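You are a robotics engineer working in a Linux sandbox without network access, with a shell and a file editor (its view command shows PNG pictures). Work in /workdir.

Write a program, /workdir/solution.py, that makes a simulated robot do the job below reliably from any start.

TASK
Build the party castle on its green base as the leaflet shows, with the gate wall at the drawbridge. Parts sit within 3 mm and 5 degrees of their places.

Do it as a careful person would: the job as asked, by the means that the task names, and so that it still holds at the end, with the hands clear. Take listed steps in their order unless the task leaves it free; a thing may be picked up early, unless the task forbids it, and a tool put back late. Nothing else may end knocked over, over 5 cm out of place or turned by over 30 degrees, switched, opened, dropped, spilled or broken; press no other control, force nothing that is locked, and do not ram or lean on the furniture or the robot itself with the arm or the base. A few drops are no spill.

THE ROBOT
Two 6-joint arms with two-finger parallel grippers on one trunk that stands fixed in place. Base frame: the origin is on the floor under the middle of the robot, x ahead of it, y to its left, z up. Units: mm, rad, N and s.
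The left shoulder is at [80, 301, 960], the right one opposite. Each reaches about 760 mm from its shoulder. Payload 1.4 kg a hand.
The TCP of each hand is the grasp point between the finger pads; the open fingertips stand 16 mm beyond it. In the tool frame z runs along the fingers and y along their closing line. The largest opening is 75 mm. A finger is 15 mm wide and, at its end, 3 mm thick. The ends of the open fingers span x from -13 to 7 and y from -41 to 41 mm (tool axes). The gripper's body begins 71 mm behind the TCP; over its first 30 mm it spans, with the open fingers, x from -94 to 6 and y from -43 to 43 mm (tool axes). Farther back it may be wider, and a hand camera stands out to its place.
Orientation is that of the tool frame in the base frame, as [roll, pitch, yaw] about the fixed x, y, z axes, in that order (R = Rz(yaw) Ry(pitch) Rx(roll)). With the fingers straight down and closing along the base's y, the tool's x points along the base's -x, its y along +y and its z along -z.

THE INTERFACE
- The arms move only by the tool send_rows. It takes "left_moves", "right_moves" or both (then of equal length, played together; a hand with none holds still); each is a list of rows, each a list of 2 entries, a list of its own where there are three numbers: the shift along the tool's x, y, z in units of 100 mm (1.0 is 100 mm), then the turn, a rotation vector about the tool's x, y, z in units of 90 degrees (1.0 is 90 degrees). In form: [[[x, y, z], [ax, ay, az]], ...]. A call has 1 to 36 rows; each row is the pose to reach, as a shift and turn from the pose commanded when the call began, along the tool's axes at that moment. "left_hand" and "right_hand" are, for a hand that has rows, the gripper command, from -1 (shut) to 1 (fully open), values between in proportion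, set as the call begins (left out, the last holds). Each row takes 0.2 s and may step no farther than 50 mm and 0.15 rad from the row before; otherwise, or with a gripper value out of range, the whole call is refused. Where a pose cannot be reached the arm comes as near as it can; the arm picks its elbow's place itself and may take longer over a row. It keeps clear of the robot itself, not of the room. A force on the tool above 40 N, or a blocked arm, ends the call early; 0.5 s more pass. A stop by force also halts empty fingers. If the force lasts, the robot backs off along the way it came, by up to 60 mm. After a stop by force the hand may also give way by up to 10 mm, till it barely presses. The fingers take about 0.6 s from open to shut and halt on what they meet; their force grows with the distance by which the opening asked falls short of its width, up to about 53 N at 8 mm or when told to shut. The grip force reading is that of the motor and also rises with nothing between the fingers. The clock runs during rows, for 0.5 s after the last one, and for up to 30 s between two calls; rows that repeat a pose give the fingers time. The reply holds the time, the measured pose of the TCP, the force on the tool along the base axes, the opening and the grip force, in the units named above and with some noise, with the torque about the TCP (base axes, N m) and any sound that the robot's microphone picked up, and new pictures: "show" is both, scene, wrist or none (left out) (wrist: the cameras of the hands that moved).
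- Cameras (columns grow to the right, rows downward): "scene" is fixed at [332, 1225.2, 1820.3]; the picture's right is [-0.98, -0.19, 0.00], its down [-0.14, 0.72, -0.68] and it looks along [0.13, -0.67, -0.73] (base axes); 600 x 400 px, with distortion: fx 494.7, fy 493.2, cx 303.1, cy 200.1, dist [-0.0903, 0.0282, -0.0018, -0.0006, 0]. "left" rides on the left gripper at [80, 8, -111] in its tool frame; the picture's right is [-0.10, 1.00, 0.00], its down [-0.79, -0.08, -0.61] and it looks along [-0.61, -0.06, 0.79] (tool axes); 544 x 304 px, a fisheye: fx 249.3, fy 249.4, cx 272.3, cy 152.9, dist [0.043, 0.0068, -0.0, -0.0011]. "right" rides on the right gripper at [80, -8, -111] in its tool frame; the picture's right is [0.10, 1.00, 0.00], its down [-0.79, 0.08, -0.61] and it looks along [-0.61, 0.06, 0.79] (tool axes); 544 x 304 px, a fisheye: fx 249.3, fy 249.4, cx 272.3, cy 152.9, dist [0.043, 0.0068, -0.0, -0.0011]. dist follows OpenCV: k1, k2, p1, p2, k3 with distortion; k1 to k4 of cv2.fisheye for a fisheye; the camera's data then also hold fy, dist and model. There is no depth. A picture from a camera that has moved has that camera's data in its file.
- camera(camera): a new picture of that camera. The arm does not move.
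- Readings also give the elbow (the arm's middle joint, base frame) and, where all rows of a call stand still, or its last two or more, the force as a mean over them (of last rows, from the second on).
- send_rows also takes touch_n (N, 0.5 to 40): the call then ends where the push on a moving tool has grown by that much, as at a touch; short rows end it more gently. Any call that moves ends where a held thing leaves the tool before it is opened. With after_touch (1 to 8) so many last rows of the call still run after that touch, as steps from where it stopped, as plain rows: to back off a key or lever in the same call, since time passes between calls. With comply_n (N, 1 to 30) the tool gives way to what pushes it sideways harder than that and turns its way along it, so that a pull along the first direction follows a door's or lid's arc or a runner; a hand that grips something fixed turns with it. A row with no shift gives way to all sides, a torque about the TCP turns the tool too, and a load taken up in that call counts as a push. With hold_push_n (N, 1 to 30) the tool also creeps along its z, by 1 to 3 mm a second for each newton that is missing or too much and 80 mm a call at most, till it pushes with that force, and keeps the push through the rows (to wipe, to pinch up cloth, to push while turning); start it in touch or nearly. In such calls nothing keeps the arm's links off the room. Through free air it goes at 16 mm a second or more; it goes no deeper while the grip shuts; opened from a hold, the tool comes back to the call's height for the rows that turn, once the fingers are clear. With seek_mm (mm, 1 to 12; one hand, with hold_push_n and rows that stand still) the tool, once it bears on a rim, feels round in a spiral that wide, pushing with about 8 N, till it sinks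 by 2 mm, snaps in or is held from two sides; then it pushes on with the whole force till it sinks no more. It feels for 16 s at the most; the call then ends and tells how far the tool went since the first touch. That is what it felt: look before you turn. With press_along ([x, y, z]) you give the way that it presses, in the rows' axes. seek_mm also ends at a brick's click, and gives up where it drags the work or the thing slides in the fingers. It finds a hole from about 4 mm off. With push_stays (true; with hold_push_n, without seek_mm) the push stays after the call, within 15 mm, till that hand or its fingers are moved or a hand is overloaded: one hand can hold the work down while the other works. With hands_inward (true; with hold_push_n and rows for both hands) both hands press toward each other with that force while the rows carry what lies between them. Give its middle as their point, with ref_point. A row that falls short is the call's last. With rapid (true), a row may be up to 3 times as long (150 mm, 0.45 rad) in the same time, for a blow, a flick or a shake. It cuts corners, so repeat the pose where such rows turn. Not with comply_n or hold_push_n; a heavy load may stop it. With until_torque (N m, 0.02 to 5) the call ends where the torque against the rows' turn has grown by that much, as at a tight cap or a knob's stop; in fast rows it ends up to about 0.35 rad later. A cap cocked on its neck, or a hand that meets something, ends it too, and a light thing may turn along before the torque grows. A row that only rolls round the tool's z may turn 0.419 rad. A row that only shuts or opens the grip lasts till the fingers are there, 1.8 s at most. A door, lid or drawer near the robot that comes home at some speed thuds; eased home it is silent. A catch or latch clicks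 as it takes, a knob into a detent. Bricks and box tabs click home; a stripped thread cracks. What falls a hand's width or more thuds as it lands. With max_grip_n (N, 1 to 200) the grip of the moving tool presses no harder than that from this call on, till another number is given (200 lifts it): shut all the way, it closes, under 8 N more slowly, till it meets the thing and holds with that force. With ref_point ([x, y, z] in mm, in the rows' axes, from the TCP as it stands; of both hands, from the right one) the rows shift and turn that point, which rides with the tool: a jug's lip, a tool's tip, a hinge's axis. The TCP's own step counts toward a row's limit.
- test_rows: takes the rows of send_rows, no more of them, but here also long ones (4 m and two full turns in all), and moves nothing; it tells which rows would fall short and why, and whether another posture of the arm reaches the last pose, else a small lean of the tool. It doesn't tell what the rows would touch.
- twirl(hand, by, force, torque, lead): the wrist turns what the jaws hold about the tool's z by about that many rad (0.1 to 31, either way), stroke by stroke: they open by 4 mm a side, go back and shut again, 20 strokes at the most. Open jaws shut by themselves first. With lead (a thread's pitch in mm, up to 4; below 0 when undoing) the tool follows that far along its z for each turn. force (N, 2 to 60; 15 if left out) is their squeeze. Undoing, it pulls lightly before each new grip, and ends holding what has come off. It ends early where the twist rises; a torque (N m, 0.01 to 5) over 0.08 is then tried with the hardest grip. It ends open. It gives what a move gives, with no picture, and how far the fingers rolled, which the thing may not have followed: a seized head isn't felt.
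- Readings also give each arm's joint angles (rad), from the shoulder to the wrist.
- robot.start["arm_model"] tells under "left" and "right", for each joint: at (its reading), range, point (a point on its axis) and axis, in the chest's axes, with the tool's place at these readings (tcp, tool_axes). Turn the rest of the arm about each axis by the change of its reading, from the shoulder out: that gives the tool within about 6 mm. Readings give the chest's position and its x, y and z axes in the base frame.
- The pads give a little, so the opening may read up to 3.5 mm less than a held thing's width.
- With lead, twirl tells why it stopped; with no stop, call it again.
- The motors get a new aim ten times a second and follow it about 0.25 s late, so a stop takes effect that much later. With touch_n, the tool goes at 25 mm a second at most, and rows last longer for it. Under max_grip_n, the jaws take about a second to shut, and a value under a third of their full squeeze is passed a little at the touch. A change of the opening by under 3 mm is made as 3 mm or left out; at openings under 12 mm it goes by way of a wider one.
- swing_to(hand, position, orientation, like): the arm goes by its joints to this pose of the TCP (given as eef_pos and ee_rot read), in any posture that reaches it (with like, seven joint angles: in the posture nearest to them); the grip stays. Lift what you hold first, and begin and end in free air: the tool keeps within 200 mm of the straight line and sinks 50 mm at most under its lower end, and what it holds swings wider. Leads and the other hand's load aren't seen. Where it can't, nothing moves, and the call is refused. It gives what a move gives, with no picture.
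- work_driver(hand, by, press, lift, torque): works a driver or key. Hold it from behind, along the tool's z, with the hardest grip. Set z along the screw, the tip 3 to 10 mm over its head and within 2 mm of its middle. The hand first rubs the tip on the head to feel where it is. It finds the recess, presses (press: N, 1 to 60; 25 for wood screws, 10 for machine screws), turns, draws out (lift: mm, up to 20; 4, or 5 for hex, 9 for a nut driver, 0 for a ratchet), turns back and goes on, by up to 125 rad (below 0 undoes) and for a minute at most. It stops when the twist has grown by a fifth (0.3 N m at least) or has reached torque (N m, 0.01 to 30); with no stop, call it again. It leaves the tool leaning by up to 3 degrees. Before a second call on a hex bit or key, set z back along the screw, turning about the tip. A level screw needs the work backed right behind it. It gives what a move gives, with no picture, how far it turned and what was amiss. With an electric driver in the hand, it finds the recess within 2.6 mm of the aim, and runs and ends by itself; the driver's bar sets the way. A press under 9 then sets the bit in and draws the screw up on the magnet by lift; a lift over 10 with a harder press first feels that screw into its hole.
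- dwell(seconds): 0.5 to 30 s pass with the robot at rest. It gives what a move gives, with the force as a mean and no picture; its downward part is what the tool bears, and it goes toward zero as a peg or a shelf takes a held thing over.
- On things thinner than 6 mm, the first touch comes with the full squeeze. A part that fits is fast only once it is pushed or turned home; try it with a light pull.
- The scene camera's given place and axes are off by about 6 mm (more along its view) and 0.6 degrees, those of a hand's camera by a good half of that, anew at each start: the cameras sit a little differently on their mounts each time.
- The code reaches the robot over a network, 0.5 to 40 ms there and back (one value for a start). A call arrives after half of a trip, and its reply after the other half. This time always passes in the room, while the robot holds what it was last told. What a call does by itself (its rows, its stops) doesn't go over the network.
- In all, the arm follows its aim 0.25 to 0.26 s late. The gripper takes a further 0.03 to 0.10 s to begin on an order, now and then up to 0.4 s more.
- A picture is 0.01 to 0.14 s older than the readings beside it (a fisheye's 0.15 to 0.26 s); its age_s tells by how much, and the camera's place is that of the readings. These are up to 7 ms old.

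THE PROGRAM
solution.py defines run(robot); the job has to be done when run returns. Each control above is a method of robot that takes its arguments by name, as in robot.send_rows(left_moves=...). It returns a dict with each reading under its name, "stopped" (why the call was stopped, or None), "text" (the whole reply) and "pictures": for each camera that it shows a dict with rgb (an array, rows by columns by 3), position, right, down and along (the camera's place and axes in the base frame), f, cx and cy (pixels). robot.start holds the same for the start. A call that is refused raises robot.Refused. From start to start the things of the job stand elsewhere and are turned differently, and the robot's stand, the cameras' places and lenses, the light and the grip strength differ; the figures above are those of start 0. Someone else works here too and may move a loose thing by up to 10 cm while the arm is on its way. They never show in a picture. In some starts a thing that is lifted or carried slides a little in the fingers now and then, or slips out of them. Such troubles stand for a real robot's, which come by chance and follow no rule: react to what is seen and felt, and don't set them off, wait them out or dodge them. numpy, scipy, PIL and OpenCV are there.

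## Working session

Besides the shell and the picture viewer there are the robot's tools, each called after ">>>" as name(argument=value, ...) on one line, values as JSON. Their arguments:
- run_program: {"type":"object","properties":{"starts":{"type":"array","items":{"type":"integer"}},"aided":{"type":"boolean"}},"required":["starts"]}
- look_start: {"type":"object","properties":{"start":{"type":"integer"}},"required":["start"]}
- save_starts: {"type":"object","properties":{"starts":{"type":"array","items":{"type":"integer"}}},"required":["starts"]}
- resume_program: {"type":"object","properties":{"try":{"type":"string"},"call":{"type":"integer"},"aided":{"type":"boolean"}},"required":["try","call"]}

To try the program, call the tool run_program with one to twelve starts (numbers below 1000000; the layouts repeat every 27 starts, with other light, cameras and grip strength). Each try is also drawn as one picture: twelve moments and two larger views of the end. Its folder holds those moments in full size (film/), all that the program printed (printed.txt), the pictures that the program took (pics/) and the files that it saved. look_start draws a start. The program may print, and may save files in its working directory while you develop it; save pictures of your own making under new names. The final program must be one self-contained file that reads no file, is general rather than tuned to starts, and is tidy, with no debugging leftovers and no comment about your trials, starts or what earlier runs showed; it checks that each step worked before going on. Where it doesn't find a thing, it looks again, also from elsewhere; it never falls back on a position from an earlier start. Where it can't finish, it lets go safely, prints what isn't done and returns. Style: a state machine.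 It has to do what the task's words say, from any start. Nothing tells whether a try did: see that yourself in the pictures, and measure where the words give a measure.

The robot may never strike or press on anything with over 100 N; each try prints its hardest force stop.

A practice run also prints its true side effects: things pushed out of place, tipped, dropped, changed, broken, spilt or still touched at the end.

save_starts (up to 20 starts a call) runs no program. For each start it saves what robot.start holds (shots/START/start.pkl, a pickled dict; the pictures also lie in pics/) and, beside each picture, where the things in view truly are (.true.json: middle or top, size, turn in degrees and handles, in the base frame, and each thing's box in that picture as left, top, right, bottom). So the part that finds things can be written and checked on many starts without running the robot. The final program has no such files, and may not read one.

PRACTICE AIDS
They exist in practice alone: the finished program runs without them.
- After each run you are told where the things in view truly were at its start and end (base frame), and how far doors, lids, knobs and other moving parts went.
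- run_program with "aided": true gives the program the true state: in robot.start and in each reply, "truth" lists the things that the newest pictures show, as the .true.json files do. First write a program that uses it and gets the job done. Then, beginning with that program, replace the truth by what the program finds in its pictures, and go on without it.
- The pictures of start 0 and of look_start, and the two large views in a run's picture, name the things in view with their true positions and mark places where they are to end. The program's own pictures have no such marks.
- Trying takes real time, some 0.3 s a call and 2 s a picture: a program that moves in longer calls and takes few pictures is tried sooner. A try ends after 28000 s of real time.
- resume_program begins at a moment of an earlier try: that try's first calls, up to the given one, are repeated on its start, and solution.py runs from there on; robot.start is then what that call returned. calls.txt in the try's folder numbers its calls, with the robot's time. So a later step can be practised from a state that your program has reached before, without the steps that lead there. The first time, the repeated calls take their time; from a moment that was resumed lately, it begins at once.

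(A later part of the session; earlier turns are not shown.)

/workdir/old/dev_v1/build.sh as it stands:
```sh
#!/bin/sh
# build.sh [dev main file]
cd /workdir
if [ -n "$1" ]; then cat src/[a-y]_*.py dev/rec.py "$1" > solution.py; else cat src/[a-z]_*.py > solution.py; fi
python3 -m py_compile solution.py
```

```bash
cd /workdir; cat src/j_planning.py src/g_driver.py
```

```text
# ---------------------------------------------------------------- grasps and plans

SNUG = 3.5  # the least clearance of a hand at a grasp unless there is no other way, in mm
BACK_OFF, LIFT, HOVER = 55.0, 34.0, 14.0
FLAG_DEPTH = 21.0

# A way to hold a part: the tool's pose and the point between the pads in the part's frame, the part's width there,
# how much wider the fingers are to open, and how little it is liked.
Grasp = collections.namedtuple("Grasp", "tool pinch width spare cost")


def grasp(pinch, pad, axes, width, spare, cost):
    return Grasp(frame(pinch, axes) @ frame(np.negative(pad)), np.array(pinch, float), width, spare, cost)


def tower_grasps():
    return [grasp((0, 0, height), (-5, 0, 2), tool_axes(0.0, tilt * DEG), 2 * TOWER_HALF, 26,
                  ((tilt - 20) / 40) ** 2 + abs(72 - height) / 25)
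            for height in (84, 72, 56, 42) for tilt in np.arange(-120, 121, 7.5)]


def wall_grasps(height):
    faces = [grasp((x, 0, height - depth), (-3, 0, 7), tool_axes(0.0, tilt * DEG), WALL_THICK, 26,
                   ((tilt - 20) / 40) ** 2 + abs(x) / 25 + (26 - depth) / 16)
             for depth in (13, 26) for x in (-42, -28, -14, 0, 14, 28, 42) for tilt in np.arange(-60, 91, 7.5)]
    flat = rotation(X * math.pi / 2)
    edges = [grasp((x, 0, height / 2), (6 * np.sign(tilt), 0, 14.5), flat @ tool_axes(0.0, tilt * DEG), height, 13, 8)
             for x in (-30, 30) for tilt in (-30, -15, 0, 15, 30, 45)]
    return faces + edges * (height < FULL_OPENING - 8)


def roof_grasps():
    return [grasp((0, 0, 2.5 + 6 * (abs(math.cos(tilt)) + abs(math.sin(tilt)))), (0, 0, 10), tool_axes(0.0, tilt),
                  2 * ROOF_RADIUS, 21, ((tilt / DEG - 15) / 40) ** 2) for tilt in np.arange(-150, 151, 7.5) * DEG]


def flag_grasps():
    return [grasp((2, 0, 50), (-2, 0, 7), tool_axes(heading, tilt * DEG), 2 * POLE_RADIUS, 24, ((tilt - 20) / 40) ** 2)
            for heading in (0.0, math.pi) for tilt in np.arange(-45, 91, 7.5)]


def skews(axis, most, step, price):
    """Turns by which the fingers may stand askew to a part, which then turns into line as they shut; with their costs."""
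    return [(rotation(axis * sign * angle * DEG), price * (angle / most) ** 1.5 + 0.5, angle * DEG)
            for angle in np.arange(step, most + 1, step) for sign in (-1, 1)]


class Handling:
    """How a kind of part may be gripped and put down, and how exactly it has to be brought to its place."""

    def __init__(self, grasps, symmetry, askew, force, play, levers, rests, regrasp, makeshifts=()):
        """`levers` tell how many mm of the play a rad of lean and a rad of turn use up. `rests` are the leans and turns
        in which it may be set down, and `regrasp` is the cost of that. `makeshifts` are the ways to let it go before
        it is home, each as its lean, its turn, how far it still has to slide, and the cost of that."""
        self.grasps, self.force, self.play, self.rests, self.regrasp = grasps, force, play, rests, regrasp
        self.weights = np.array([1, 1, 1, levers[0], levers[0], levers[1]])
        self.tools = np.array([each.tool for each in grasps])
        self.pinches = np.array([each.pinch for each in grasps])
        self.costs = np.array([each.cost for each in grasps])
        self.openings = np.array([each.width + each.spare for each in grasps])
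        self.releases = np.minimum(self.openings, [each.width + 18 for each in grasps])
        self.symmetries = np.array([turn(Z, k * 2 * math.pi / symmetry) for k in range(symmetry)])
        self.skews = [(np.eye(3), 0.0, 0.0), *askew]
        self.makeshifts = [(0, 0, 0, 0.0), *makeshifts]


WALL_MAKESHIFTS = [(0, 0, short, short / 5) for short in (8, 16, 24, 32)] + [
    (sign * lean, 0, short, 5 + 1.5 * lean) for lean, short in ((3, 40), (6, 62), (9, 72)) for sign in (-1, 1)]
FLAG_MAKESHIFTS = [(sign * lean, 0, 0, 1 + lean / 2) for lean in (3, 6) for sign in (-1, 1)] + [
    (0, sign * angle, 0, 18 + angle / 10) for angle in (20, 40, 60) for sign in (-1, 1)]
TOWER_SKEWS = skews(Z, 24, 12, 3) + skews(X, 30, 10, 4)
TOWER_SKEWS += [(first @ second, 4 + cost + more, max(angle, other)) for first, cost, angle in skews(Z, 24, 12, 3)
                for second, more, other in skews(X, 30, 15, 4)]
UPRIGHT = [(0, yaw) for yaw in range(0, 360, 45)]
ROOF_HANDLING = Handling(roof_grasps(), 24, [], 25, 0.8, (15, 0), UPRIGHT[:1], 12)
HANDLING = {
    "tower": Handling(tower_grasps(), 4, TOWER_SKEWS, 30, 0.55, (14, 22),
                      [(0, yaw) for yaw in (0, 30, 60)] + [(90, yaw) for yaw in range(0, 360, 30)], 12),
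    "wall": Handling(wall_grasps(WALL_HEIGHT), 2, skews(X, 28, 4, 14), 25, 0.7, (28, 53), UPRIGHT[:4], 60, WALL_MAKESHIFTS),
    "gate": Handling(wall_grasps(GATE_HEIGHT), 2, skews(X, 28, 4, 14), 25, 0.7, (28, 53), UPRIGHT[:4], 60, WALL_MAKESHIFTS),
    "blue roof": ROOF_HANDLING, "purple roof": ROOF_HANDLING,
    "flag": Handling(flag_grasps(), 1, skews(Z, 56, 8, 5), 20, 0.6, (12, 7), UPRIGHT, np.inf, FLAG_MAKESHIFTS),
}


class Slot:
    """A place in the castle: the part's pose in the base's frame, how far above that it enters its socket,
    grooves or hole, and the places whose parts hold it."""

    def __init__(self, name, kind, pose, depth, supports=()):
        self.name, self.kind, self.pose, self.depth, self.supports = name, kind, pose, depth, supports


CORNERS = ("front left", "front right", "back right", "back left")
TOWER_TOP = TOWER_HEIGHT - SOCKET_DEPTH
TOWERS = [Slot(f"{name} tower", "tower", standing(x, y, -SOCKET_DEPTH), SOCKET_DEPTH) for name, (x, y) in zip(CORNERS, SOCKETS)]
WALLS = [Slot(name, kind, standing(*np.add(SOCKETS[i - 1], SOCKETS[i]) / 2, 0, (i + 1) % 2 * math.pi / 2), TOWER_TOP,
              (TOWERS[i - 1], TOWERS[i]))
         for i, (name, kind) in enumerate([("left wall", "wall"), ("gate", "gate"), ("right wall", "wall"), ("back wall", "wall")])]
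ROOFS = [Slot(f"{name} roof", f"{colour} roof", shifted(tower.pose, Z * TOWER_HEIGHT), PEG_HEIGHT, (tower,))
         for name, tower, colour in zip(CORNERS, TOWERS, ("purple", "blue", "purple", "blue"))]
FLAGS = [Slot(f"{name} flag", "flag", shifted(roof.pose, Z * (ROOF_HEIGHT - FLAG_DEPTH)), FLAG_DEPTH, (roof,))
         for name, roof in zip(CORNERS, ROOFS)]
STEPS = [TOWERS, [WALLS[0], *WALLS[2:]], [WALLS[1]], ROOFS, FLAGS]

# A way to let go of a part: its pose then, the heights above that to come down through, and the cost.
Way = collections.namedtuple("Way", "pose rises cost")


def slot_ways(base, slot):
    for lean, twist, short, cost in HANDLING[slot.kind].makeshifts:
        mouth = base.pose @ slot.pose @ standing(0, 0, slot.depth, twist * DEG)
        top = slot.depth - short + HOVER
        yield Way(mouth @ turn(X, lean * DEG) @ frame(Z * (short - slot.depth)),
                  np.linspace(top, 0, math.ceil(top / 30), endpoint=False), cost)


def backed_off(tools, distance):
    """Tool poses drawn away from a part, half upward and half back along the fingers."""
    poses = np.array(tools)
    poses[..., :3, 3] += distance * unit(Z - poses[..., :3, 2])
    return poses


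def ease(arm, bodies, tools, opening, rises, daring=False):
    """The cost of coming to each tool pose, of leaving it, and of rising from it by the given heights; inf if it can't.
    With `daring`, the last margins are given up."""
    costs, index = np.full(len(tools), np.inf), np.arange(len(tools))
    moves = [lambda poses: poses, lambda poses: backed_off(poses, BACK_OFF), lambda poses: backed_off(poses, 20)]
    moves += [functools.partial(shifted, shift=Z * rise) for rise in rises]
    postures, slack = [], np.full(len(tools), 1.0)
    for move in moves:
        joints = np.full((len(tools), 6), np.nan)
        joints[index] = arm.calibration.backward(move(tools[index]))
        slack[index] = np.minimum(slack[index], arm.calibration.leeway(joints[index]))
        index = index[slack[index] > (-0.05 if daring else -0.02)]
        postures.append(joints)
    space, room = Space(arm, bodies + arm.other.bodies(arm.other.parked), opening), np.full(len(tools), 12.0)
    for joints in postures:
        if len(index):
            room[index] = np.minimum(room[index], space.clearance(joints[index], 12.0))
            index = index[room[index] >= (-2.0 if daring else 1.0)]
    costs[index] = (4 * ((12 - room) / 8.5) ** 2 + 10 * np.maximum(0, SNUG - room)
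                    + 3 * np.maximum(0, 1 - slack / 0.3) ** 2 + 800 * np.maximum(0, -slack))[index]
    return costs


class Options:
    """For each arm and each grasp of a part, the cheapest way found to have the hand there."""

    def __init__(self, handling):
        self.handling = handling
        self.costs = np.full((2, len(handling.grasps)), np.inf)
        self.details = {}

    def offer(self, arms, bodies, pose, tools, openings, rises, cost, skew=0.0):
        """Tries tool poses, given in the part's frame, and keeps those that are cheaper than what is known."""
        poses = pose @ self.handling.symmetries
        for (side, arm), opening in itertools.product(enumerate(arms), np.unique(openings)):
            grasps = np.flatnonzero((openings == opening) & (self.costs[side] > cost))
            if len(grasps):
                tried = (poses[:, None] @ tools[grasps]).reshape(-1, 4, 4)
                costs = cost + ease(arm, bodies, tried, opening, rises).reshape(len(poses), -1)
                for index, best, least in zip(grasps, costs.argmin(0), costs.min(0)):
                    if least < self.costs[side, index]:
                        self.costs[side, index] = least
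                        self.details[side, index] = Take(arm, self.handling.grasps[index], poses[best], tools[index],
                                                         opening, max(rises), skew)


# How a part is taken: `pose` is the one of its equivalent poses that `tool` is given in.
Take = collections.namedtuple("Take", "arm grasp pose tool opening lift skew")


def pick_options(arms, bodies, part, lift):
    """The ways to take a part where it is."""
    handling = HANDLING[part.kind]
    options = Options(handling)
    for twist, cost, angle in handling.skews:
        tools = handling.tools.copy()
        tools[:, :3, :3] = twist @ tools[:, :3, :3]
        tools[:, :3, 3] = handling.pinches + (tools[:, :3, 3] - handling.pinches) @ twist.T
        openings = np.minimum(handling.openings + 6 * round(9 * math.sin(angle)), FULL_OPENING)
        options.offer(arms, bodies + [part], part.pose, tools, openings, [lift], cost, angle)
    return options


def put_options(arms, bodies, kind, ways):
    """The ways to let go of a part; where it then rests freely, they are also ways to take it up again."""
    handling = HANDLING[kind]
    options = Options(handling)
    for way in ways:
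        options.offer(arms, bodies, way.pose, handling.tools, handling.releases, way.rises, way.cost)
    return options


def cheapest(first, second):
    """The cost of the best grasp that suits both, and how it is taken."""
    total = first.costs + second.costs + 2 * first.handling.costs
    return total.min(), first.details.get(np.unravel_index(total.argmin(), total.shape))


def best_way(arm, bodies, ways):
    """The best way to let go of what an arm holds, with the one of the equivalent poses that suits it; or None."""
    handling, ways = HANDLING[arm.load.kind], list(ways)
    poses = np.array([way.pose for way in ways])[:, None] @ handling.symmetries
    costs = np.array([way.cost + ease(arm, bodies, own @ inverse(arm.hold), arm.release, way.rises, daring=True)
                      for way, own in zip(ways, poses)])
    way, symmetry = np.unravel_index(costs.argmin(), costs.shape)
    return ways[way]._replace(pose=poses[way, symmetry]) if np.isfinite(costs.min()) else None


def ranked_jobs(now, later):
    """Pairs of a slot and a part, best first, from their costs at present and once the other slots are filled."""
    slots, parts = (list(dict.fromkeys(pair[k] for pair in now)) for k in (0, 1))

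    def total(pair):
        others = [slot for slot in slots if slot is not pair[0]]
        spare = [part for part in parts if part is not pair[1]] + [None] * (len(slots) - len(parts))
        return 1.05 * now[pair] + min(sum(later.get(other, 1000) for other in zip(others, order))
                                      for order in itertools.permutations(spare))

    return sorted(now, key=total)


def rough_cost(pick, put):
    """The cost of taking a part to a slot, with a guess at that of setting it down on the way if it has to be."""
    return min(cheapest(pick, put)[0], 2.5 * min(pick.handling.regrasp, 100) + min(pick.costs.min(), 40) + min(put.costs.min(), 40))


def squared(hold, grasp):
    """A part's pose in the tool frame once the fingers have turned it into line and pushed it to their middle."""
    pinch, normal = apply(hold, grasp.pinch), hold[:3, :3] @ grasp.tool[:3, 1]
    twist = unit(cross(normal, Y)) * math.acos(min(1.0, normal[1]))
    return frame(pinch * [1, 0, 1], rotation(twist) @ hold[:3, :3]) @ frame(-grasp.pinch)


def nearest_like(pose, kind, other):
    """Of the poses in which a part looks the same, the one nearest to another."""
    return min(pose @ HANDLING[kind].symmetries, key=lambda each: norm(difference(each, other)[3:]))


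# ---------------------------------------------------------------- driving an arm

DRAG = np.array([7.5, 21.0, 15.0, 13.0, 11.5, 11.5]) * 1e-3  # how far a moving joint trails its aim
DROOP = np.array([0.0, 3.0, 4.0, 0.0, 0.0, 0.0]) * 1e-3  # how far it hangs beyond its aim in the mean
SWING = np.array([9.5, 0.0, 17.0, -17.0, 17.0, 15.0]) * 1e-3  # the size of the swings that shake a joint loose
SCATTER = np.array([1.8, 0.0, 3.5, 2.0, 1.3, 1.4]) * 1e-3  # how far from its aim a shaken joint comes to rest
SHOULDER, WIND = np.eye(6)[1], 0.026  # the joint that lowers the hand, and the lead with which it just moves
ROW_LIMIT, ROW_SHIFT, ROW_TURN = 36, 48.0, 0.14


class Trouble(Exception):
    """A step did not work, and things may no longer be where they were."""


class Arm:
    """One arm with its gripper and camera. Postures are true joint angles unless they are named `read` or `aim`."""

    def __init__(self, robot, side):
        self.robot, self.side, self.sign = robot, side, SIDES[side]
        self.note(robot.start)
        self.aim = self.read
        self.picture = robot.start["pictures"][side]
        self.given_mount = inverse(forward(self.sign, self.read)) @ camera_pose(self.picture)
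        self.calibration = Calibration(self.sign, self.given_mount)
        self.parked = backward(self.sign, frame((250, 390 * self.sign, 1020), tool_axes(0.4 * self.sign, 0.1)))
        self.other = None  # the other arm
        self.load = None  # the part in the fingers
        self.hold = self.first_hold = None  # its pose in the tool frame, now and when it was taken
        self.release = None  # the opening at which to let it go

    def note(self, reply):
        axes = Rotation.from_euler("xyz", reply[self.side + "_ee_rot"]).as_matrix()
        self.read = backward(self.sign, frame(reply[self.side + "_eef_pos"], axes))
        self.opening = min(max(reply[self.side + "_grip_width"], 0.0), FULL_OPENING)
        self.force = np.array(reply[self.side + "_contact_force"])

    @property
    def strain(self):
        return np.clip(self.aim - self.read, -2.5 * DRAG, 2.5 * DRAG)

    @property
    def joints(self):
        return self.calibration.true_joints(self.read, self.strain)

    @property
    def tool(self):
        return self.calibration.forward(self.joints)

    def bodies(self, joints=None, opening=None):
        """The arm as it stands, or as it would in another posture, for what it obstructs and hides."""
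        joints = self.joints if joints is None else joints
        tool = self.calibration.forward(joints)
        places = apply(self.calibration.root, links(self.sign, joints)[1])
        return [Body(tool, hand_shape(round(self.opening if opening is None else opening))), Body(tool, wrist_shape(self.sign)),
                *(limb(start, end, radius) for start, end, radius in zip(places, places[1:], LIMB_RADII))]

    def synchronise(self):
        """Makes the pose that the robot is commanded to known, by commanding the one it stands at."""
        tool = forward(self.sign, self.read)
        self.aim = self.read
        self.note(self.robot.swing_to(hand=self.side, position=tool[:3, 3].tolist(),
                                      orientation=Rotation.from_matrix(tool[:3, :3]).as_euler("xyz").tolist()))

    def send(self, aims, opening=None, **options):
        """Plays motor aims as rows, filling in more where a step is too long."""
        rows, last = [], self.aim
        for aim in aims:
            step = difference(forward(self.sign, aim), forward(self.sign, last))
            count = math.ceil(max(1.0, 1.04 * norm(step[:3]) / ROW_SHIFT, 1.04 * norm(step[3:]) / ROW_TURN))
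            rows += [last + (aim - last) * (k + 1) / count for k in range(count)]
            last = aim
        if opening is not None:
            options[self.side + "_hand"] = float(np.clip(2 * opening / FULL_OPENING - 1, -1, 1))
        for first in range(0, len(rows), ROW_LIMIT):
            batch = np.array(rows[first:first + ROW_LIMIT])
            steps = inverse(forward(self.sign, self.aim)) @ forward(self.sign, batch)
            moves = [[(step[:3, 3] / 100).tolist(), (rotvec(step[:3, :3]) / (math.pi / 2)).tolist()] for step in steps]
            reply = self.robot.send_rows(**{self.side + "_moves": moves}, **options)
            self.note(reply)
            self.aim = self.read if reply["stopped"] else batch[-1]
            if self.load:
                self.load.pose = self.tool @ self.hold
            if reply["stopped"]:
                raise Trouble(reply["stopped"])
            if "out of reach" in reply["text"]:
                self.synchronise()
                raise Trouble(next(line for line in reply["text"].splitlines() if "out of reach" in line))

    def aim_for(self, joints, way=0.0):
        """The motor aims that bring the joints to these angles when they come moving in this way (-1 to 1 each)."""
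        return joints - self.calibration.bias(joints) - DROOP + DRAG * way

    def follow(self, path, pace, **options):
        """Goes along a path at `pace` mm a row (one value, or one for each posture), leading each joint by its drag."""
        gone = travel(self.sign, path)
        pace = np.minimum(pace, 12 + 0.9 * np.minimum(gone, gone[-1] - gone))
        times = np.concatenate([[0], np.cumsum(np.diff(gone) * 2 / (pace[1:] + pace[:-1]))])
        moments = np.linspace(0, times[-1], math.ceil(times[-1]) + 1)
        rows = np.stack([np.interp(moments, times, angles) for angles in path.T], -1)
        ways = np.clip(np.diff(rows, axis=0) / 6e-4, -1, 1)
        aims = list(self.aim_for(rows[1:], ways))
        self.send(aims + aims[-1:] * 2 + [self.aim_for(rows[-1], 0.6 * ways[-1])], **options)

    def line(self, tool, pace, **options):
        """Takes the tool straight to a pose."""
        start = self.tool
        step = difference(tool, start)
        path = self.calibration.backward(np.array([nudge(start, step * share) for share in np.linspace(0, 1, 9)]))
        if self.calibration.leeway(path).min() < -0.1:
            raise Trouble("a straight move is out of reach")
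        self.follow(path, pace, **options)

    def trim(self, tool):
        """Edges the joints that are off toward a pose nearby."""
        goal = self.calibration.backward(tool)
        for _ in range(6):
            miss = np.nan_to_num(goal - self.joints)
            off, way = abs(miss) > [0.0022, 0.002, 0.0025, 0.004, 0.005, 0.01], np.sign(miss)
            if not off.any():
                break
            lead = np.maximum(way * (self.aim + DROOP - self.read), 0.6 * DRAG) + np.maximum(0.8 * abs(miss), 0.003)
            self.send([np.where(off, self.read - DROOP + way * lead, self.aim)] * 2)

    def shake_to(self, joints):
        """Comes to a posture from above, with the other joints swinging ever less about it, so that they end unstrained."""
        centre = self.aim_for(joints)
        leads = [-0.03 - WIND] * 3 + list(np.linspace(WIND - 0.03, WIND, 7))
        self.send([centre + SWING * size * (-1) ** (k + 1) + SHOULDER * lead
                   for k, (size, lead) in enumerate(zip(np.linspace(2.4, 0.5, 10), leads))]
                  + [centre + SHOULDER * WIND, centre + SHOULDER * WIND / 2])

    def shake(self, centre, chosen):
        """Shakes only the chosen joints to new aims; friction holds the others."""
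        centre = np.where(chosen, centre, self.aim)
        self.send([centre + SWING * chosen * size * (-1) ** (k + 1) for k, size in enumerate(np.linspace(1.9, 0.6, 16))]
                  + [centre] * 2)

    def dip(self, angle):
        """Lowers the hand by the shoulder alone, and presses a little if it doesn't get there."""
        goal, start = self.read[1] + angle, self.aim + SHOULDER * (self.read - DROOP - self.aim)
        self.send([start + SHOULDER * (WIND + angle * share) for share in (0.25, 0.5, 0.75, 1, 1)])
        for _ in range(3):
            if goal - self.read[1] > 0.0025:
                self.send([self.aim + SHOULDER * min(goal - self.read[1], 0.008)] * 2)

    def slopes(self):
        """How the held part's pose changes with each joint's angle."""
        poses = self.calibration.forward(self.joints + 1e-4 * np.vstack([np.zeros(6), np.eye(6)])) @ self.hold
        return np.array([difference(pose, poses[0]) for pose in poses[1:]]).T * 1e4

    def dipped(self, height):
        """The angle of the dip that brings the held part to a height, and the part's pose then."""
        angle, rate, back = 0.0, self.slopes()[2, 1], inverse(self.tool) @ self.load.pose
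        for _ in range(4):
            pose = self.calibration.forward(self.joints + SHOULDER * angle) @ back
            angle += (height - pose[2, 3]) / rate
        return angle, pose

    def grip(self, opening, rows=4, **options):
        self.send([self.aim] * rows, opening, **options)

    def gripper(self):
        """The hand as its own camera has it."""
        return Body(inverse(self.calibration.mount), hand_shape(round(self.opening)))

    def camera(self, joints):
        return Camera(self.picture, self.calibration.forward(joints) @ self.calibration.mount, self.gripper(), TRUNK)

    def look(self):
        self.picture = self.robot.camera(camera=self.side)["pictures"][self.side]
        view = View(self.picture, self.calibration.camera(self.read, self.strain), self.gripper(), TRUNK + self.other.bodies())
        view.arm, view.read, view.strain = self, self.read, self.strain
        return view


def finest_step(slopes, miss, play):
    """Which of the light joints to shake, and by how much, so that the least is left of a miss when the shoulder has dipped.
    Each joint that is shaken adds its scatter. None if they can't make up for the miss."""
    plans = []
    for swing, pitch, roll, twist in list(itertools.product((False, True), repeat=4))[1:]:
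        chosen = np.array([swing, False, False, pitch, roll, twist])
        used = slopes * (chosen + SHOULDER)
        step = np.linalg.solve(used.T @ used + 4 * np.eye(6), -used.T @ miss)
        left = used @ step + miss
        plans.append((left @ left + ((used * SCATTER) ** 2).sum(), abs(left).max(), chosen, step * chosen))
    usable = [plan for plan in plans if plan[1] < 0.75 * play and abs(plan[3]).max() < 0.04]
    return min(usable, key=lambda plan: plan[0])[2:] if usable else (None, None)
```

```bash
cd /workdir; cat dev/m_run.py; cat dev/build.sh dev/sm.sh dev/lg.sh; ps aux | grep t28 | head
```

```text
def run(robot):
    opt=dict(l.split('=') for l in open('/workdir/dev/options.txt').read().split())
    resumed=robot.start.get('clock',0)>0.5
    rec=Recorder(robot); LOG=open('log.txt','w',buffering=1); FITS=[]; t0=time.process_time()
    def log(*a): print(f'{rec.calls:4d} {rec.clock:6.0f}',*a,file=LOG)
    G_['log']=log
    if resumed:
        b=take(opt['resume'],rec); rec.calls=b.call; state=getattr(b,b.state)
        for a in b.arms: a.note(robot.start)
    else: b=Builder(rec); state=b.prepare
    cur=['']
    NAME={'tower':'castle tower','wall':'castle wall','gate':'gate wall','flag':'castle flag','base':'castle base'}
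    def things(t): return t['things'] if isinstance(t,dict) and 'things' in t else [x for v in t.values() for x in things(v)] if isinstance(t,dict) else t
    def true(p):
        if rec.truth is None: return ''
        T=[t for t in things(rec.truth) if t['name']==NAME.get(p.kind,'tower roof')]; c=apply(p.pose,p.shape.centre*([0,0,1] if p.kind=='flag' else 1))
        if not T: return 'true?'
        t=min(T,key=lambda t:norm(t['centre']-c)); per={'tower':90,'wall':180,'gate':180}.get(p.kind,360)
        return f"true {np.int32(np.round(t['centre']-c))} L{t['tilt']}"+('' if 'roof' in p.kind else f" Y{wrap(t['yaw']-yaw_of(p.pose)/DEG,per):.0f}")
    seen={}
    def watch(t):
        now={}
        for x in things(t): now.setdefault(x['name'],[]).append(np.array(x['centre']))
            for c in v:
                if k in seen and min(norm(c-o) for o in seen[k])>4 and (b.part is None or norm(c-b.part.centre)>45) and (b.take is None or norm(c-b.arm.tool[:3,3])>75) and all(norm(c-q.centre)>9 for q in b.things()) and b.fixtures: log('   TRULY MOVED',k,c)
            seen.setdefault(k,[]).extend(c for c in v if all(norm(c-o)>1 for o in seen[k]))
    rec.watch=watch
    def patch(owner,name):
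        def deco(g):
            f=owner[name] if isinstance(owner,dict) else getattr(owner,name)
            h=lambda *a,**k:g(f,*a,**k); h.__name__=name
            owner.__setitem__(name,h) if isinstance(owner,dict) else setattr(owner,name,h)
        return deco
    @patch(Arm,'look')
    def _(f,a):
        v=f(a); v.number=rec.calls; v.side=a.side; return v
    last=[None]
    @patch(G_,'fit')
    def _(f,*a,**k):
        r=f(*a,**k); last[0]=r[0]; return r
    def record(tag):
        by={}
        for s in last[0] or []:
            if len(s.points):
                m=np.full(len(s.points),np.nan); m[s.found]=s.misses()[0]
                by.setdefault((s.view.number,s.view.side),[]).append(np.column_stack([s.view.project(apply(s.body.pose,s.points)),m]).astype(np.float32))
        for k,v in by.items(): FITS.append((tag,*k,np.vstack(v)))
    def agr(body): return '/'.join(f'{s.agreeing()}:{len(s.points)}' for s in last[0] if s.body is body)
    quiet=[0]
    @patch(Workshop,'gone')
    def _(f,w,v):
        quiet[0]=1; r=f(w,v); quiet[0]=0
        if r: log('   GONE',[(p.kind,np.int32(p.centre).tolist(),true(p)) for p in r])
        return r
    @patch(Workshop,'confirm')
    def _(f,w,th,views,*a,**k):
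        p=th.pose; r=f(w,th,views,*a,**k)
        if views and (not quiet[0] or r is False):
            record(cur[0]); log('   confirm',th.kind,r,fmt(difference(th.pose,p)),agr(th),('tool-miss',fmt(difference(w.arm.tool,th.pose@w.take.tool))) if cur[0]=='grasp' and not w.arm.load else '',true(th))
        return r
    @patch(Workshop,'fit_castle')
    def _(f,w,views,part=None,*a,**k):
        if not a:
            w.p0=[v.pose for v in views],w.base.pose; r=f(w,views,part); record(cur[0])
            for s,q in [(None,w.base),*w.placed.items()]:
                if shown(r,[q]) is False or cur[0]=='inspect': log('   ABSENT' if shown(r,[q]) is False else '   seen',s and s.name,agr(q),fmt(difference(q.pose,w.base.pose@s.pose)) if s else '',true(q))
            return r
        p,B=w.p0; r=f(w,views,part,*a,**k); record(cur[0])
        log('   castle base',agr(w.base),fmt(difference(w.base.pose,B))[[0,1,5]],'part',agr(part),'cam',*[norm(difference(v.pose,q)[:3]).round(1) for v,q in zip(views,p)],*(('off',fmt(difference(part.pose,w.seat(w.slot)))) if part and (cur[0]!='line_up' or part.pose[2,3]<w.entry()[2,3]+5) else ()),true(part))
        return r
    @patch(Workshop,'find_slide')
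    def _(f,w,a,views):
        p=a.load.pose; f(w,a,views); d=difference(a.load.pose,p)
        if len(views)==1 or norm(d[:3])>3:
            last[0]=[Sighting(v,a.load,w.things()) for v in views]; [s.search(1.5) for s in last[0]]; record('slide')
            log('   SLID' if norm(d[:3])>5 else '   hold',fmt(d),agr(a.load),a.opening,true(a.load))
    @patch(Arm,'send')
    def _(f,a,aims,*x,**k):
        a0=a.aim
        try: return f(a,aims,*x,**k)
        except Trouble as e:
            if 'reach' in str(e): keep((a.sign,a0,np.array(aims),a.other.read,str(e)),f'reach_{rec.calls}.pkl')
            raise
    @patch(Arm,'dipped')
    def _(f,a,h):
        r=f(a,h); log('     miss',np.round(difference(r[1],b.entry())*[1,1,1,1/DEG,1/DEG,1/DEG],2)[[0,1,3,4,5]],'h %.1f'%(a.load.pose[2,3]-h),'hold',fmt(difference(a.hold,inverse(b.take.grasp.tool)))); return r
    for n in('shake_to','dip','trim','shake'):
        @patch(Arm,n)
        def _(f,a,*x,n=n):
            r=f(a,*x); log('    ',n,*((np.flatnonzero(x[1])+1,) if n=='shake' else ('F',a.force))); return r
    @patch(Arm,'grip')
    def _(f,a,o,*x,**k):
        r=f(a,o,*x,**k)
        if cur[0] in('grasp','push_home','set_down'): log('   grip',o,'->',a.opening,'F',a.force)
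        return r
    @patch(Workshop,'recognise')
    def _(f,w,views):
        n=len(w.parts); f(w,views); log('   found',*[f'{p.kind}{np.int32(p.centre)}L{lean_of(p.pose)/DEG:.0f}' for p in w.parts[n:]],[(x.kind,np.int32(x.pose[:2,3]).tolist()) for x in w.fixtures],'missing',dict(w.missing()))
        if w.missing() and 'views' in opt: keep(w,f'views_{rec.calls}.pkl')
    class Stop(Exception): pass
    STATES=[n for n in vars(Builder) if n in 'prepare take_stock choose approach grasp set_down carry line_up push_home check_place recover finish post_observer inspect turn_flag'.split()]
    for n in STATES:
        @patch(Builder,n)
        def _(f,w,n=n):
            cur[0]=n
            if n in('choose','recover','turn_flag'):
                w.call=rec.calls; w.state=n; w.sightings=None; v=w.views; w.views=[]; keep(w,f'ck_{rec.calls}.pkl'); w.views=v
                with open('fits.pkl','wb') as o: pickle.dump(FITS,o)
            if len(w.placed)>=int(opt.get('parts',99)) and n=='choose' or w.troubles>int(opt.get('troubles',99)): raise Stop
            log(n.upper()); t=time.process_time()
            try: r=f(w)
            except (Trouble,w.refused) as e: log('  TROUBLE',e); w.said=getattr(w,'said',[])+[f'{rec.calls} {n} {e}'[:90]]; raise
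            if n=='choose' and r==w.approach:
                k=w.take; T=k.pose@k.tool
                log('  ->',w.slot.name,np.int32(w.part.centre),k.arm.side,'pinch',k.grasp.pinch,'tilt %.0f'%(math.acos(-T[2,2])/DEG),'in part %.0f'%(math.acos(-k.grasp.tool[2,2])/DEG),'skew %.0f'%(k.skew/DEG),'open',k.opening,'rest',None if w.rest is None else (np.int32(w.rest[:3,3]),round(lean_of(w.rest)/DEG)),'cpu %.0f'%(time.process_time()-t))
            return r
    G_['print']=lambda *a,**k:(__import__('builtins').print(*a,**k) if k else log('PRINT',*a))
    try: experiment(b) if 'experiment' in G_ else b.run(getattr(b,state.__name__ if not resumed else b.state))
    except Stop: pass
    except Exception: log(traceback.format_exc()); b.said=getattr(b,'said',[])+[traceback.format_exc()[-200:]]
    with open('fits.pkl','wb') as o: pickle.dump(FITS,o)
    b.views=[]; b.sightings=None; keep(b,'end.pkl')
    log('END placed',len(b.placed),'troubles',b.troubles,'cpu',round(time.process_time()-t0))
    __import__('builtins').print(len(b.placed),'placed')
#!/bin/sh
# build.sh [dev main file]
cd /workdir
if [ -n "$1" ]; then cat src/[a-z]_*.py dev/keep.py "$@" > solution.py; else cat src/[a-z]_*.py > solution.py; fi
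python3 -m py_compile solution.py
#!/bin/sh
# sm.sh RUN : summary of the logs
for d in /workdir/runs/$1*; do echo "$(basename $d) $(tail -1 $d/log.txt) shakes $(grep -c ' shake' $d/log.txt) dips $(grep -c ' dip ' $d/log.txt)"; grep -E "TROUBLE|SLID|GONE|ABSENT|TRULY|Error|PRINT [NT][oh]" $d/log.txt | grep -v "castle is built" | sed 's/  */ /g' | cut -c1-${2:-150} | head -${3:-8}; done
#!/bin/sh
# lg.sh RUN from to
awk -v a=$2 -v b=$3 '$1>=a && $1<=b' /workdir/runs/$1/log.txt | sed -e "s/('tool-miss', array(/T/; s/('off', array(/off/; s/))//; s/,//g; s/  */ /g; s/\[ /[/g; s/ \]/]/g; s/^ //" | cut -d' ' -f1,3- | grep -v PRINT | cut -c1-${4:-170}
agent     6093  0.0  0.0   4320  2640 ?        S    20:42   0:00 grep t28
```

```bash
cd /workdir; cat src/c_vision.py src/f_space.py
```

```text
# ---------------------------------------------------------------- pictures and fitting


def ramp(values, level, width):
    return np.clip((values - level) / width + 0.5, 0, 1)


def likeness(colours, paint):
    """How much colours look like a paint (a row of PAINT_TABLE, or one for each), from 0 to 1."""
    red, blue, least, most, stray, darkest, brightest = np.moveaxis(paint, -1, 0)
    logs = np.log(np.maximum(colours, 0) + 4)
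    a, b = logs[..., 0] - logs[..., 1], logs[..., 2] - logs[..., 1]
    size = np.hypot(red, blue)
    depth, aside = (a * red + b * blue) / size, abs(a * blue - b * red) / size
    light = (colours[..., 0] + colours[..., 1] + colours[..., 2]) / 3
    soft = 0.04 + 0.2 * size
    return (ramp(depth, least * size, soft) * ramp(-depth, -most * size, soft) * ramp(-aside, -stray, 0.7 * stray)
            * ramp(light, darkest, 20) * ramp(-light, -brightest, 30))


class Body:
    """A shape, or a camera, at a pose."""

    def __init__(self, pose, shape=None):
        self.pose, self.shape = pose, shape

    def hides(self, eye, points, grow=0.0):
        back = inverse(self.pose)
        return self.shape.hides(apply(back, eye), apply(back, points), grow)

    def distance(self, points):
        return self.shape.distance((points - self.pose[:3, 3]) @ self.pose[:3, :3])

    @property
    def centre(self):
        return apply(self.pose, self.shape.centre)

    @property
    def corners(self):
        return apply(self.pose, self.shape.corners)


def camera_pose(picture):
    left, _, right = np.linalg.svd(np.array([picture["right"], picture["down"], picture["along"]], float).T)
    return frame(picture["position"], left @ right)


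class Camera(Body):
    """A hand's fisheye camera at a pose; `gripper` is the hand in the camera's own frame."""

    def __init__(self, picture, pose, gripper, screens=()):
        super().__init__(pose)
        self.size = np.array(np.shape(picture["rgb"])[1::-1])
        self.focal = np.array([picture["f"], picture["fy"]])
        self.middle = np.array([picture["cx"], picture["cy"]])
        self.lens = np.asarray(picture["dist"], float)
        self.gripper, self.screens = gripper, list(screens)

    def stretch(self, angle):
        square = angle * angle
        return 1 + square * (self.lens[0] + square * (self.lens[1] + square * (self.lens[2] + square * self.lens[3])))

    def project(self, points):
        local = (np.asarray(points, float) - self.pose[:3, 3]) @ self.pose[:3, :3]
        radius = np.hypot(local[..., 0], local[..., 1]) + 1e-9
        angle = np.minimum(np.arctan2(radius, local[..., 2]), 1.6)
        return local[..., :2] * (angle * self.stretch(angle) / radius)[..., None] * self.focal + self.middle

    def local_rays(self, pixels):
        flat = (np.asarray(pixels, float) - self.middle) / self.focal
        radius = angle = norm(flat) + 1e-12
        for _ in range(5):
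            angle = radius / self.stretch(angle)
        return np.concatenate([flat * (np.sin(angle) / radius)[..., None], np.cos(angle)[..., None]], -1)

    def rays(self, pixels):
        return self.local_rays(pixels) @ self.pose[:3, :3].T

    def on_level(self, pixels, height):
        rays = self.rays(pixels)
        return self.pose[:3, 3] + rays * ((height - self.pose[2, 3]) / np.minimum(rays[..., 2], -1e-3))[..., None]

    def contains(self, pixels, border=3):
        inside = ((pixels > border) & (pixels < self.size - 1 - border)).all(-1)
        return inside & (norm(pixels - self.middle) < 1.08 * self.focal[0])

    def unhidden(self, points, others, grow=2.0):
        """Which points are in the picture with none of the other bodies in front."""
        seen = self.contains(self.project(points))
        eye = self.pose[:3, 3]
        short = points - unit(points - eye) * 2 * grow
        for body in itertools.chain([Body(self.pose @ self.gripper.pose, self.gripper.shape)], self.screens, others):
            if seen.any():
                seen[seen] = ~body.hides(eye, short[seen], grow)
        return seen


class View(Camera):
    """A hand camera's picture, balanced on the gripper's grey."""

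    def __init__(self, picture, pose, gripper, screens=()):
        super().__init__(picture, pose, gripper, screens)
        rgb = np.asarray(picture["rgb"], np.float32)
        grey = rgb[-22:-4, 215:330].mean((0, 1)) + 4
        self.image = cv2.GaussianBlur(rgb * (grey.mean() / grey), (0, 0), 0.6)

    def open_pixels(self):
        """The pixels that the camera's own hand leaves free."""
        mask = np.zeros(self.image.shape[:2], np.uint8)
        for solid in self.gripper.shape.solids:
            outline = self.project(apply(self.pose @ self.gripper.pose, solid.skin(15)[0]))
            cv2.fillConvexPoly(mask, cv2.convexHull(np.round(outline).astype(np.int32)), 1)
        return cv2.dilate(mask, np.ones((7, 7))) == 0

    def shows(self, points):
        pixels = self.project(points)
        columns, rows = np.moveaxis(np.clip(np.round(pixels), 0, self.size - 1).astype(int), -1, 0)
        return self.contains(pixels) & self.open_pixels[rows, columns]

    def colours(self, pixels):
        pixels = np.asarray(pixels, np.float32)
        return cv2.remap(self.image, pixels[..., 0], pixels[..., 1], cv2.INTER_CUBIC, borderMode=cv2.BORDER_REPLICATE)


class Sighting:
    """The edges of one body in one picture: where they should be, and where they are found."""

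    def __init__(self, view, body, others=()):
        self.view, self.body = view, body
        eye = apply(inverse(body.pose), view.pose[:3, 3])
        edges = body.shape.visible_edges(eye)
        seen = view.unhidden(apply(body.pose, edges[0]), [other for other in others if other is not body])
        self.points, self.directions, self.outward, self.paints = (values[seen] for values in edges)
        self.found = np.zeros(len(self.points), bool)
        self.normals = np.zeros((len(self.points), 3))

    def search(self, reach):
        """Looks across each edge, up to `reach` pixels to either side, for the step in colour that belongs to it."""
        if not len(self.points):
            return
        view, pose = self.view, self.body.pose
        pixels, ahead, outside = view.project(apply(pose, [self.points, self.points + 0.1 * self.directions,
                                                           self.points + 0.1 * self.outward]))
        tangent = unit(ahead - pixels)
        across = tangent[:, ::-1] * [1, -1]
        across *= np.sign(((outside - pixels) * across).sum(1))[:, None]
        steps = np.arange(-reach - 2.5, reach + 2.6, 0.5)
        lines = pixels[:, None] + steps[:, None] * across[:, None]
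        colours = (view.colours(lines + 0.6 * tangent[:, None]) + view.colours(lines - 0.6 * tangent[:, None])) / 2
        slope = norm(colours[:, 2:] - colours[:, :-2])[:, 3:-3]
        inner, outer, steps = colours[:, :-8], colours[:, 8:], steps[4:-4]
        inside, beyond = self.paints[:, :1], self.paints[:, 1:]
        fitting = np.where(beyond == OUTLINE, 1 - 0.7 * likeness(outer, PAINT_TABLE[inside]),
                           np.where(beyond == DARKER, ramp(inner[..., 1] / (outer[..., 1] + 1), 1.1, 0.12),
                                    0.3 + 0.7 * likeness(outer, PAINT_TABLE[beyond])))
        merit = likeness(inner, PAINT_TABLE[inside]) * fitting * np.minimum(slope / 12, 1)
        peaks = (slope[:, 1:-1] >= slope[:, 2:]) & (slope[:, 1:-1] > slope[:, :-2]) & (merit[:, 1:-1] > 0.2)
        merit = merit[:, 1:-1] * peaks * np.exp(-(steps[1:-1] / (reach + 1)) ** 2)
        rows, best = np.arange(len(merit)), merit.argmax(1) + 1
        before, peak, after = (slope[rows, best + k] for k in (-1, 0, 1))
        offset = steps[best] + 0.25 * (before - after) / np.minimum(before - 2 * peak + after, -1e-6)
        edge = pixels + across * np.clip(offset, -reach - 1, reach + 1)[:, None]
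        self.found = (merit[rows, best - 1] > 0) & view.contains(edge)
        rays = view.local_rays(edge)
        normals = unit(cross(rays, view.local_rays(edge + tangent)))
        self.normals = normals * np.sign((normals * (view.local_rays(edge + across) - rays)).sum(1))[:, None]

    def misses(self):
        """The misses in pixels at the edges found, and how they change with steps of the body and of the camera."""
        points = apply(self.body.pose, self.points[self.found])
        rays = points - self.view.pose[:3, 3]
        normals = self.normals[self.found] @ self.view.pose[:3, :3].T * (self.view.focal[0] / norm(rays))[:, None]
        return ((normals * rays).sum(1), np.hstack([normals, cross(points - self.body.pose[:3, 3], normals)]),
                -np.hstack([normals, cross(rays, normals)]))

    def agreeing(self, limit=1.0):
        return int((abs(self.misses()[0]) < limit).sum())


def spread(shift, angle):
    """The weight matrix for standard errors in mm and in degrees, each one number or three."""
    return np.diag(np.concatenate([np.broadcast_to(shift, 3), np.broadcast_to(angle, 3) * DEG]) ** -2.0)


class Belief:
    """What is known of a body's pose beforehand, by itself or relative to another body."""

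    def __init__(self, body, weight, pose=None, anchor=None):
        self.body, self.weight, self.anchor = body, weight, anchor
        self.pose = body.pose if pose is None else pose

    def miss(self):
        """The miss, and how it changes with a step of each body that it ties."""
        if self.anchor is None:
            return difference(self.body.pose, self.pose), [(self.body, np.eye(6))]
        lever = -np.eye(6)
        lever[:3, 3:] = cross(np.eye(3), self.body.pose[:3, 3] - self.anchor.pose[:3, 3])
        return difference(self.body.pose, self.anchor.pose @ self.pose), [(self.body, np.eye(6)), (self.anchor, lever)]


def adjust(sightings, beliefs, scale):
    """Moves the bodies that have beliefs so that the edges found fit best; returns each one's covariance."""
    bodies = list(dict.fromkeys(belief.body for belief in beliefs))
    slots = {body: slice(6 * i, 6 * i + 6) for i, body in enumerate(bodies)}
    for _ in range(3):
        normal, gradient = np.zeros((6 * len(bodies),) * 2), np.zeros(6 * len(bodies))
        terms = []
        for belief in beliefs:
            miss, slopes = belief.miss()
            terms.append((miss, [(body, slope, belief.weight @ slope) for body, slope in slopes]))
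        for sighting in sightings:
            miss, by_body, by_view = sighting.misses()
            weight = (1 / (1 + (miss / scale) ** 2) / (1.5 * scale) ** 2)[:, None]
            terms.append((miss, [(sighting.body, by_body, weight * by_body), (sighting.view, by_view, weight * by_view)]))
        for miss, slopes in terms:
            slopes = [entry for entry in slopes if entry[0] in slots]
            for body, _, weighted in slopes:
                gradient[slots[body]] += weighted.T @ miss
                for other, slope, _ in slopes:
                    normal[slots[body], slots[other]] += weighted.T @ slope
        covariance = np.linalg.inv(normal)
        step = -covariance @ gradient
        for body, slot in slots.items():
            body.pose = nudge(body.pose, step[slot])
    return {body: covariance[slot, slot] for body, slot in slots.items()}


def fit(views, bodies, beliefs, others=(), reaches=(8, 4, 2, 1.5)):
    """Fits bodies (and cameras) to pictures, from coarse to fine; returns the sightings and the covariances."""
    everything = list(dict.fromkeys([*bodies, *others]))
    for stage, reach in enumerate(reaches):
        if stage == 0 or reaches[stage - 1] > 3:
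            sightings = [Sighting(view, body, everything) for view in views for body in bodies]
        for sighting in sightings:
            sighting.search(reach)
        covariances = adjust(sightings, beliefs, max(0.35, reach / 4))
    return sightings, covariances


# ---------------------------------------------------------------- free space

ROOMY = 22.0  # the clearance that free moves keep, in mm
CRUISE = 865.0  # long moves stay above this height if they can, clear of things that have been moved unseen
LIMB_RADII = (40, 46, 42, 42)
TOUCH = 3.0  # fingertips may come so much nearer to the table and the boards than to other things
TABLE_TOP = Body(frame((0, 0, TABLE - TOUCH)), Shape([box((-500, 1500), (-1500, 1500), (-100, 0))]))
TRUNK = [Body(np.eye(4), Shape([box((-200, 172), (-436, 436), (700, 864))]))] + [
    Body(frame(hub(sign)), Shape([turned([(52, -120), (52, 45)], 12)])) for sign in SIDES.values()]


def clustered(balls, size=32):
    """Splits balls (x, y, z, radius) into equally long groups of near neighbours."""
    if len(balls) <= size:
        return [balls[np.arange(size) % len(balls)]]
    order = np.argsort(balls[:, np.ptp(balls[:, :3], axis=0).argmax()], kind="stable")
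    half = size * math.ceil(len(balls) / size / 2)
    return clustered(balls[order[:half]], size) + clustered(balls[order[half:]], size)


def skin_balls(solids, spacing, radius):
    points = np.vstack([solid.skin(spacing)[0] for solid in solids])
    return np.column_stack([points, np.full(len(points), radius)])


@functools.lru_cache(maxsize=None)
def hand_balls(sign, opening):
    """The hand as groups of balls: fine at the fingertips, coarser and with more to spare farther back."""
    solids = hand_shape(opening).solids
    pieces = [(solids[i:i + 1], spacing, radius) for finger in (0, 4)
              for i, spacing, radius in ((finger, 4.5, 0), (finger + 1, 7, 2), (finger + 2, 11, 4), (finger + 3, 13, 5))]
    pieces += [(solids[8:], 15, 6), (wrist_shape(sign).solids[:1], 24, 9), (wrist_shape(sign).solids[1:], 14, 5)]
    return np.array([group for piece in pieces for group in clustered(skin_balls(*piece))])


@functools.lru_cache(maxsize=None)
def part_balls(shape):
    return np.array(clustered(skin_balls([Solid(shape.corners)], 9, 0)))


class Space:
    """Tells how far a hand, what it holds and its arm are from a set of bodies."""

    def __init__(self, arm, bodies, opening, load=None):
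        """`load` is the held part as a body in the tool frame."""
        self.arm, self.bodies = arm, bodies
        self.balls = hand_balls(arm.sign, 3 * math.ceil(min(opening, FULL_OPENING) / 3))
        if load:
            held = part_balls(load.shape).copy()
            held[..., :3] = apply(load.pose, held[..., :3])
            self.balls = np.vstack([self.balls, held])
        self.centres = (self.balls[..., :3].min(1) + self.balls[..., :3].max(1)) / 2
        self.radii = (norm(self.balls[..., :3] - self.centres[:, None]) + self.balls[..., 3]).max(1)

    def hand_clearance(self, tools, bodies, most):
        """The least distance of the hand from some bodies for each of some tool poses, up to `most`."""
        least = np.full(len(tools), most, float)
        centres = self.centres @ tools[:, :3, :3].transpose(0, 2, 1) + tools[:, None, :3, 3]
        low, high = centres.min(1) - self.radii.max() - most, centres.max(1) + self.radii.max() + most
        for body in bodies:
            corners = body.corners
            near = np.flatnonzero((low < corners.max(0)).all(1) & (high > corners.min(0)).all(1) & (least > -10))
            if not len(near):
                continue
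            rough = body.distance(centres[near].reshape(-1, 3)).reshape(len(near), -1) - self.radii
            poses, groups = np.nonzero(rough < least[near, None])
            if len(poses):
                poses, balls = near[poses], self.balls[groups]
                points = balls[..., :3] @ tools[poses, :3, :3].transpose(0, 2, 1) + tools[poses, None, :3, 3]
                np.minimum.at(least, poses, (body.distance(points.reshape(-1, 3)).reshape(len(poses), -1) - balls[..., 3]).min(1))
        return least

    def clearance(self, postures, most=ROOMY):
        """The same for postures, with the forearm too; the hand keeps off the robot's own body as the readings have it."""
        postures = np.asarray(postures)
        calibration = self.arm.calibration
        tools, places = links(self.arm.sign, postures - calibration.offsets)
        least = np.minimum(self.hand_clearance(calibration.forward(postures), self.bodies, most), self.hand_clearance(tools, TRUNK, most))
        shoulder, elbow, pitch, roll, motor = np.moveaxis(places, 1, 0)
        beads = np.stack([elbow + (pitch - elbow) * share for share in np.linspace(0, 1, 8)] + [(pitch + roll) / 2, motor], 1)
        low, high = beads.min((0, 1)) - LIMB_RADII[1] - most, beads.max((0, 1)) + LIMB_RADII[1] + most
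        for body in self.bodies:
            corners = body.corners
            if (low < corners.max(0)).all() and (high > corners.min(0)).all():
                distances = body.distance(beads.reshape(-1, 3)).reshape(len(beads), -1)
                least = np.minimum(least, distances.min(1) - LIMB_RADII[1])
        centres = self.centres @ tools[:, :3, :3].transpose(0, 2, 1) + (tools[:, :3, 3] - shoulder)[:, None]
        upper = (elbow - shoulder)[:, None]
        shares = np.clip((centres * upper).sum(2) / UPPER_ARM ** 2, 0, 1)
        return np.minimum(least, (norm(centres - shares[..., None] * upper) - self.radii).min(1) - LIMB_RADII[0] - 5)


def travel(sign, postures):
    """How far the hand has gone at each posture of a path, in mm, with turns counted by the hand's far end."""
    tools = forward(sign, postures)
    cosines = ((tools[1:, :3, :3] * tools[:-1, :3, :3]).sum((1, 2)) - 1) / 2
    steps = np.maximum(norm(np.diff(tools[:, :3, 3], axis=0)), 330 * np.arccos(np.clip(cosines, -1, 1)))
    return np.concatenate([[0], np.cumsum(steps + 1e-9)])


def filled(sign, postures, spacing):
    """A path through the postures in even steps of the joints."""
    path = [postures[0]]
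    for start, end in itertools.pairwise(postures):
        count = math.ceil(travel(sign, np.linspace(start, end, 5))[-1] / spacing)
        path += list(np.linspace(start, end, count + 1)[1:])


def stride(postures, start):
    """A rough measure of the way from `start` to each posture, in mm."""
    return norm((postures - start) * [450, 450, 350, 280, 250, 250])


def route(space, start, goal, chance):
    """A path between two postures and its clearances, or None; it may begin and end close to things."""
    sign, calibration = space.arm.sign, space.arm.calibration
    first, last = space.clearance([start, goal])

    def raised(posture, height):
        return np.maximum(posture - np.array([0, 1.0, 0.25, -0.6, 0, 0]) * height / 450, LOWEST + 0.02)

    def drawn_in(posture):
        return np.concatenate([posture[:1], space.arm.parked[1:4], posture[4:]])

    ends = calibration.forward(np.array([start, goal]))
    lowest = (space.centres @ ends[:, 2, :3].T + ends[:, 2, 3] - space.radii[:, None]).min(0)
    wanted = np.maximum(CRUISE - lowest, 0) * (norm(ends[0, :2, 3] - ends[1, :2, 3]) > 120)
    heights = sorted(itertools.product((0, 45, 100, 170), repeat=2), key=lambda pair: abs(pair - 1.15 * wanted).sum())
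    detours = [[raised(start, up), raised(goal, down)] for up, down in heights]
    detours += [[raised(start, up), drawn_in(start), drawn_in(goal), raised(goal, up)] for up in (60, 150)]
    detours += [[via + chance.normal(0, 0.05 + k / 600, 6) for via in detours[chance.integers(1, len(detours))]]
                for k in range(250)]
    for vias in detours:
        if calibration.leeway(np.array(vias)).min() < min(0, *calibration.leeway(np.array([start, goal]))):
            continue
        path = filled(sign, [start, *vias, goal], 14)
        gone = travel(sign, path)
        needed = np.minimum(ROOMY, np.minimum(first + 0.12 * gone, last + 0.12 * (gone[-1] - gone))) - 1.5
        if (space.clearance(path[2::5]) >= needed[2::5]).all() if len(path) > 2 else True:
            clearances = space.clearance(path, 2 * ROOMY)
            if (clearances >= needed).all():
                return path, clearances
    return None


def lookouts(arm, target, nearest, farthest, chance, count=4000):
    """Random postures that have a point in clear view above the fingers, and the camera's place in each."""
    mount = arm.calibration.mount
    bearing = math.atan2(*(target - hub(arm.sign))[1::-1])
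    axes = tool_axes(bearing + chance.uniform(-2, 2, count), chance.uniform(-45, 65, count) * DEG)
    axes = axes @ turns(0, chance.uniform(-0.5, 0.5, count))
    spots = unit(np.column_stack([chance.uniform(-0.55, 0.55, count), chance.uniform(-0.45, -0.1, count), np.ones(count)]))
    eyes = target - (axes @ mount[:3, :3] @ spots[..., None])[..., 0] * chance.uniform(nearest, farthest, (count, 1))
    tools = np.tile(np.eye(4), (count, 1, 1))
    tools[:, :3, :3], tools[:, :3, 3] = axes, eyes - axes @ mount[:3, 3]
    postures = arm.calibration.backward(tools)
    kept = (arm.calibration.leeway(postures) > 0.08) & (eyes[:, 2] > target[2])
    return postures[kept], eyes[kept]
```

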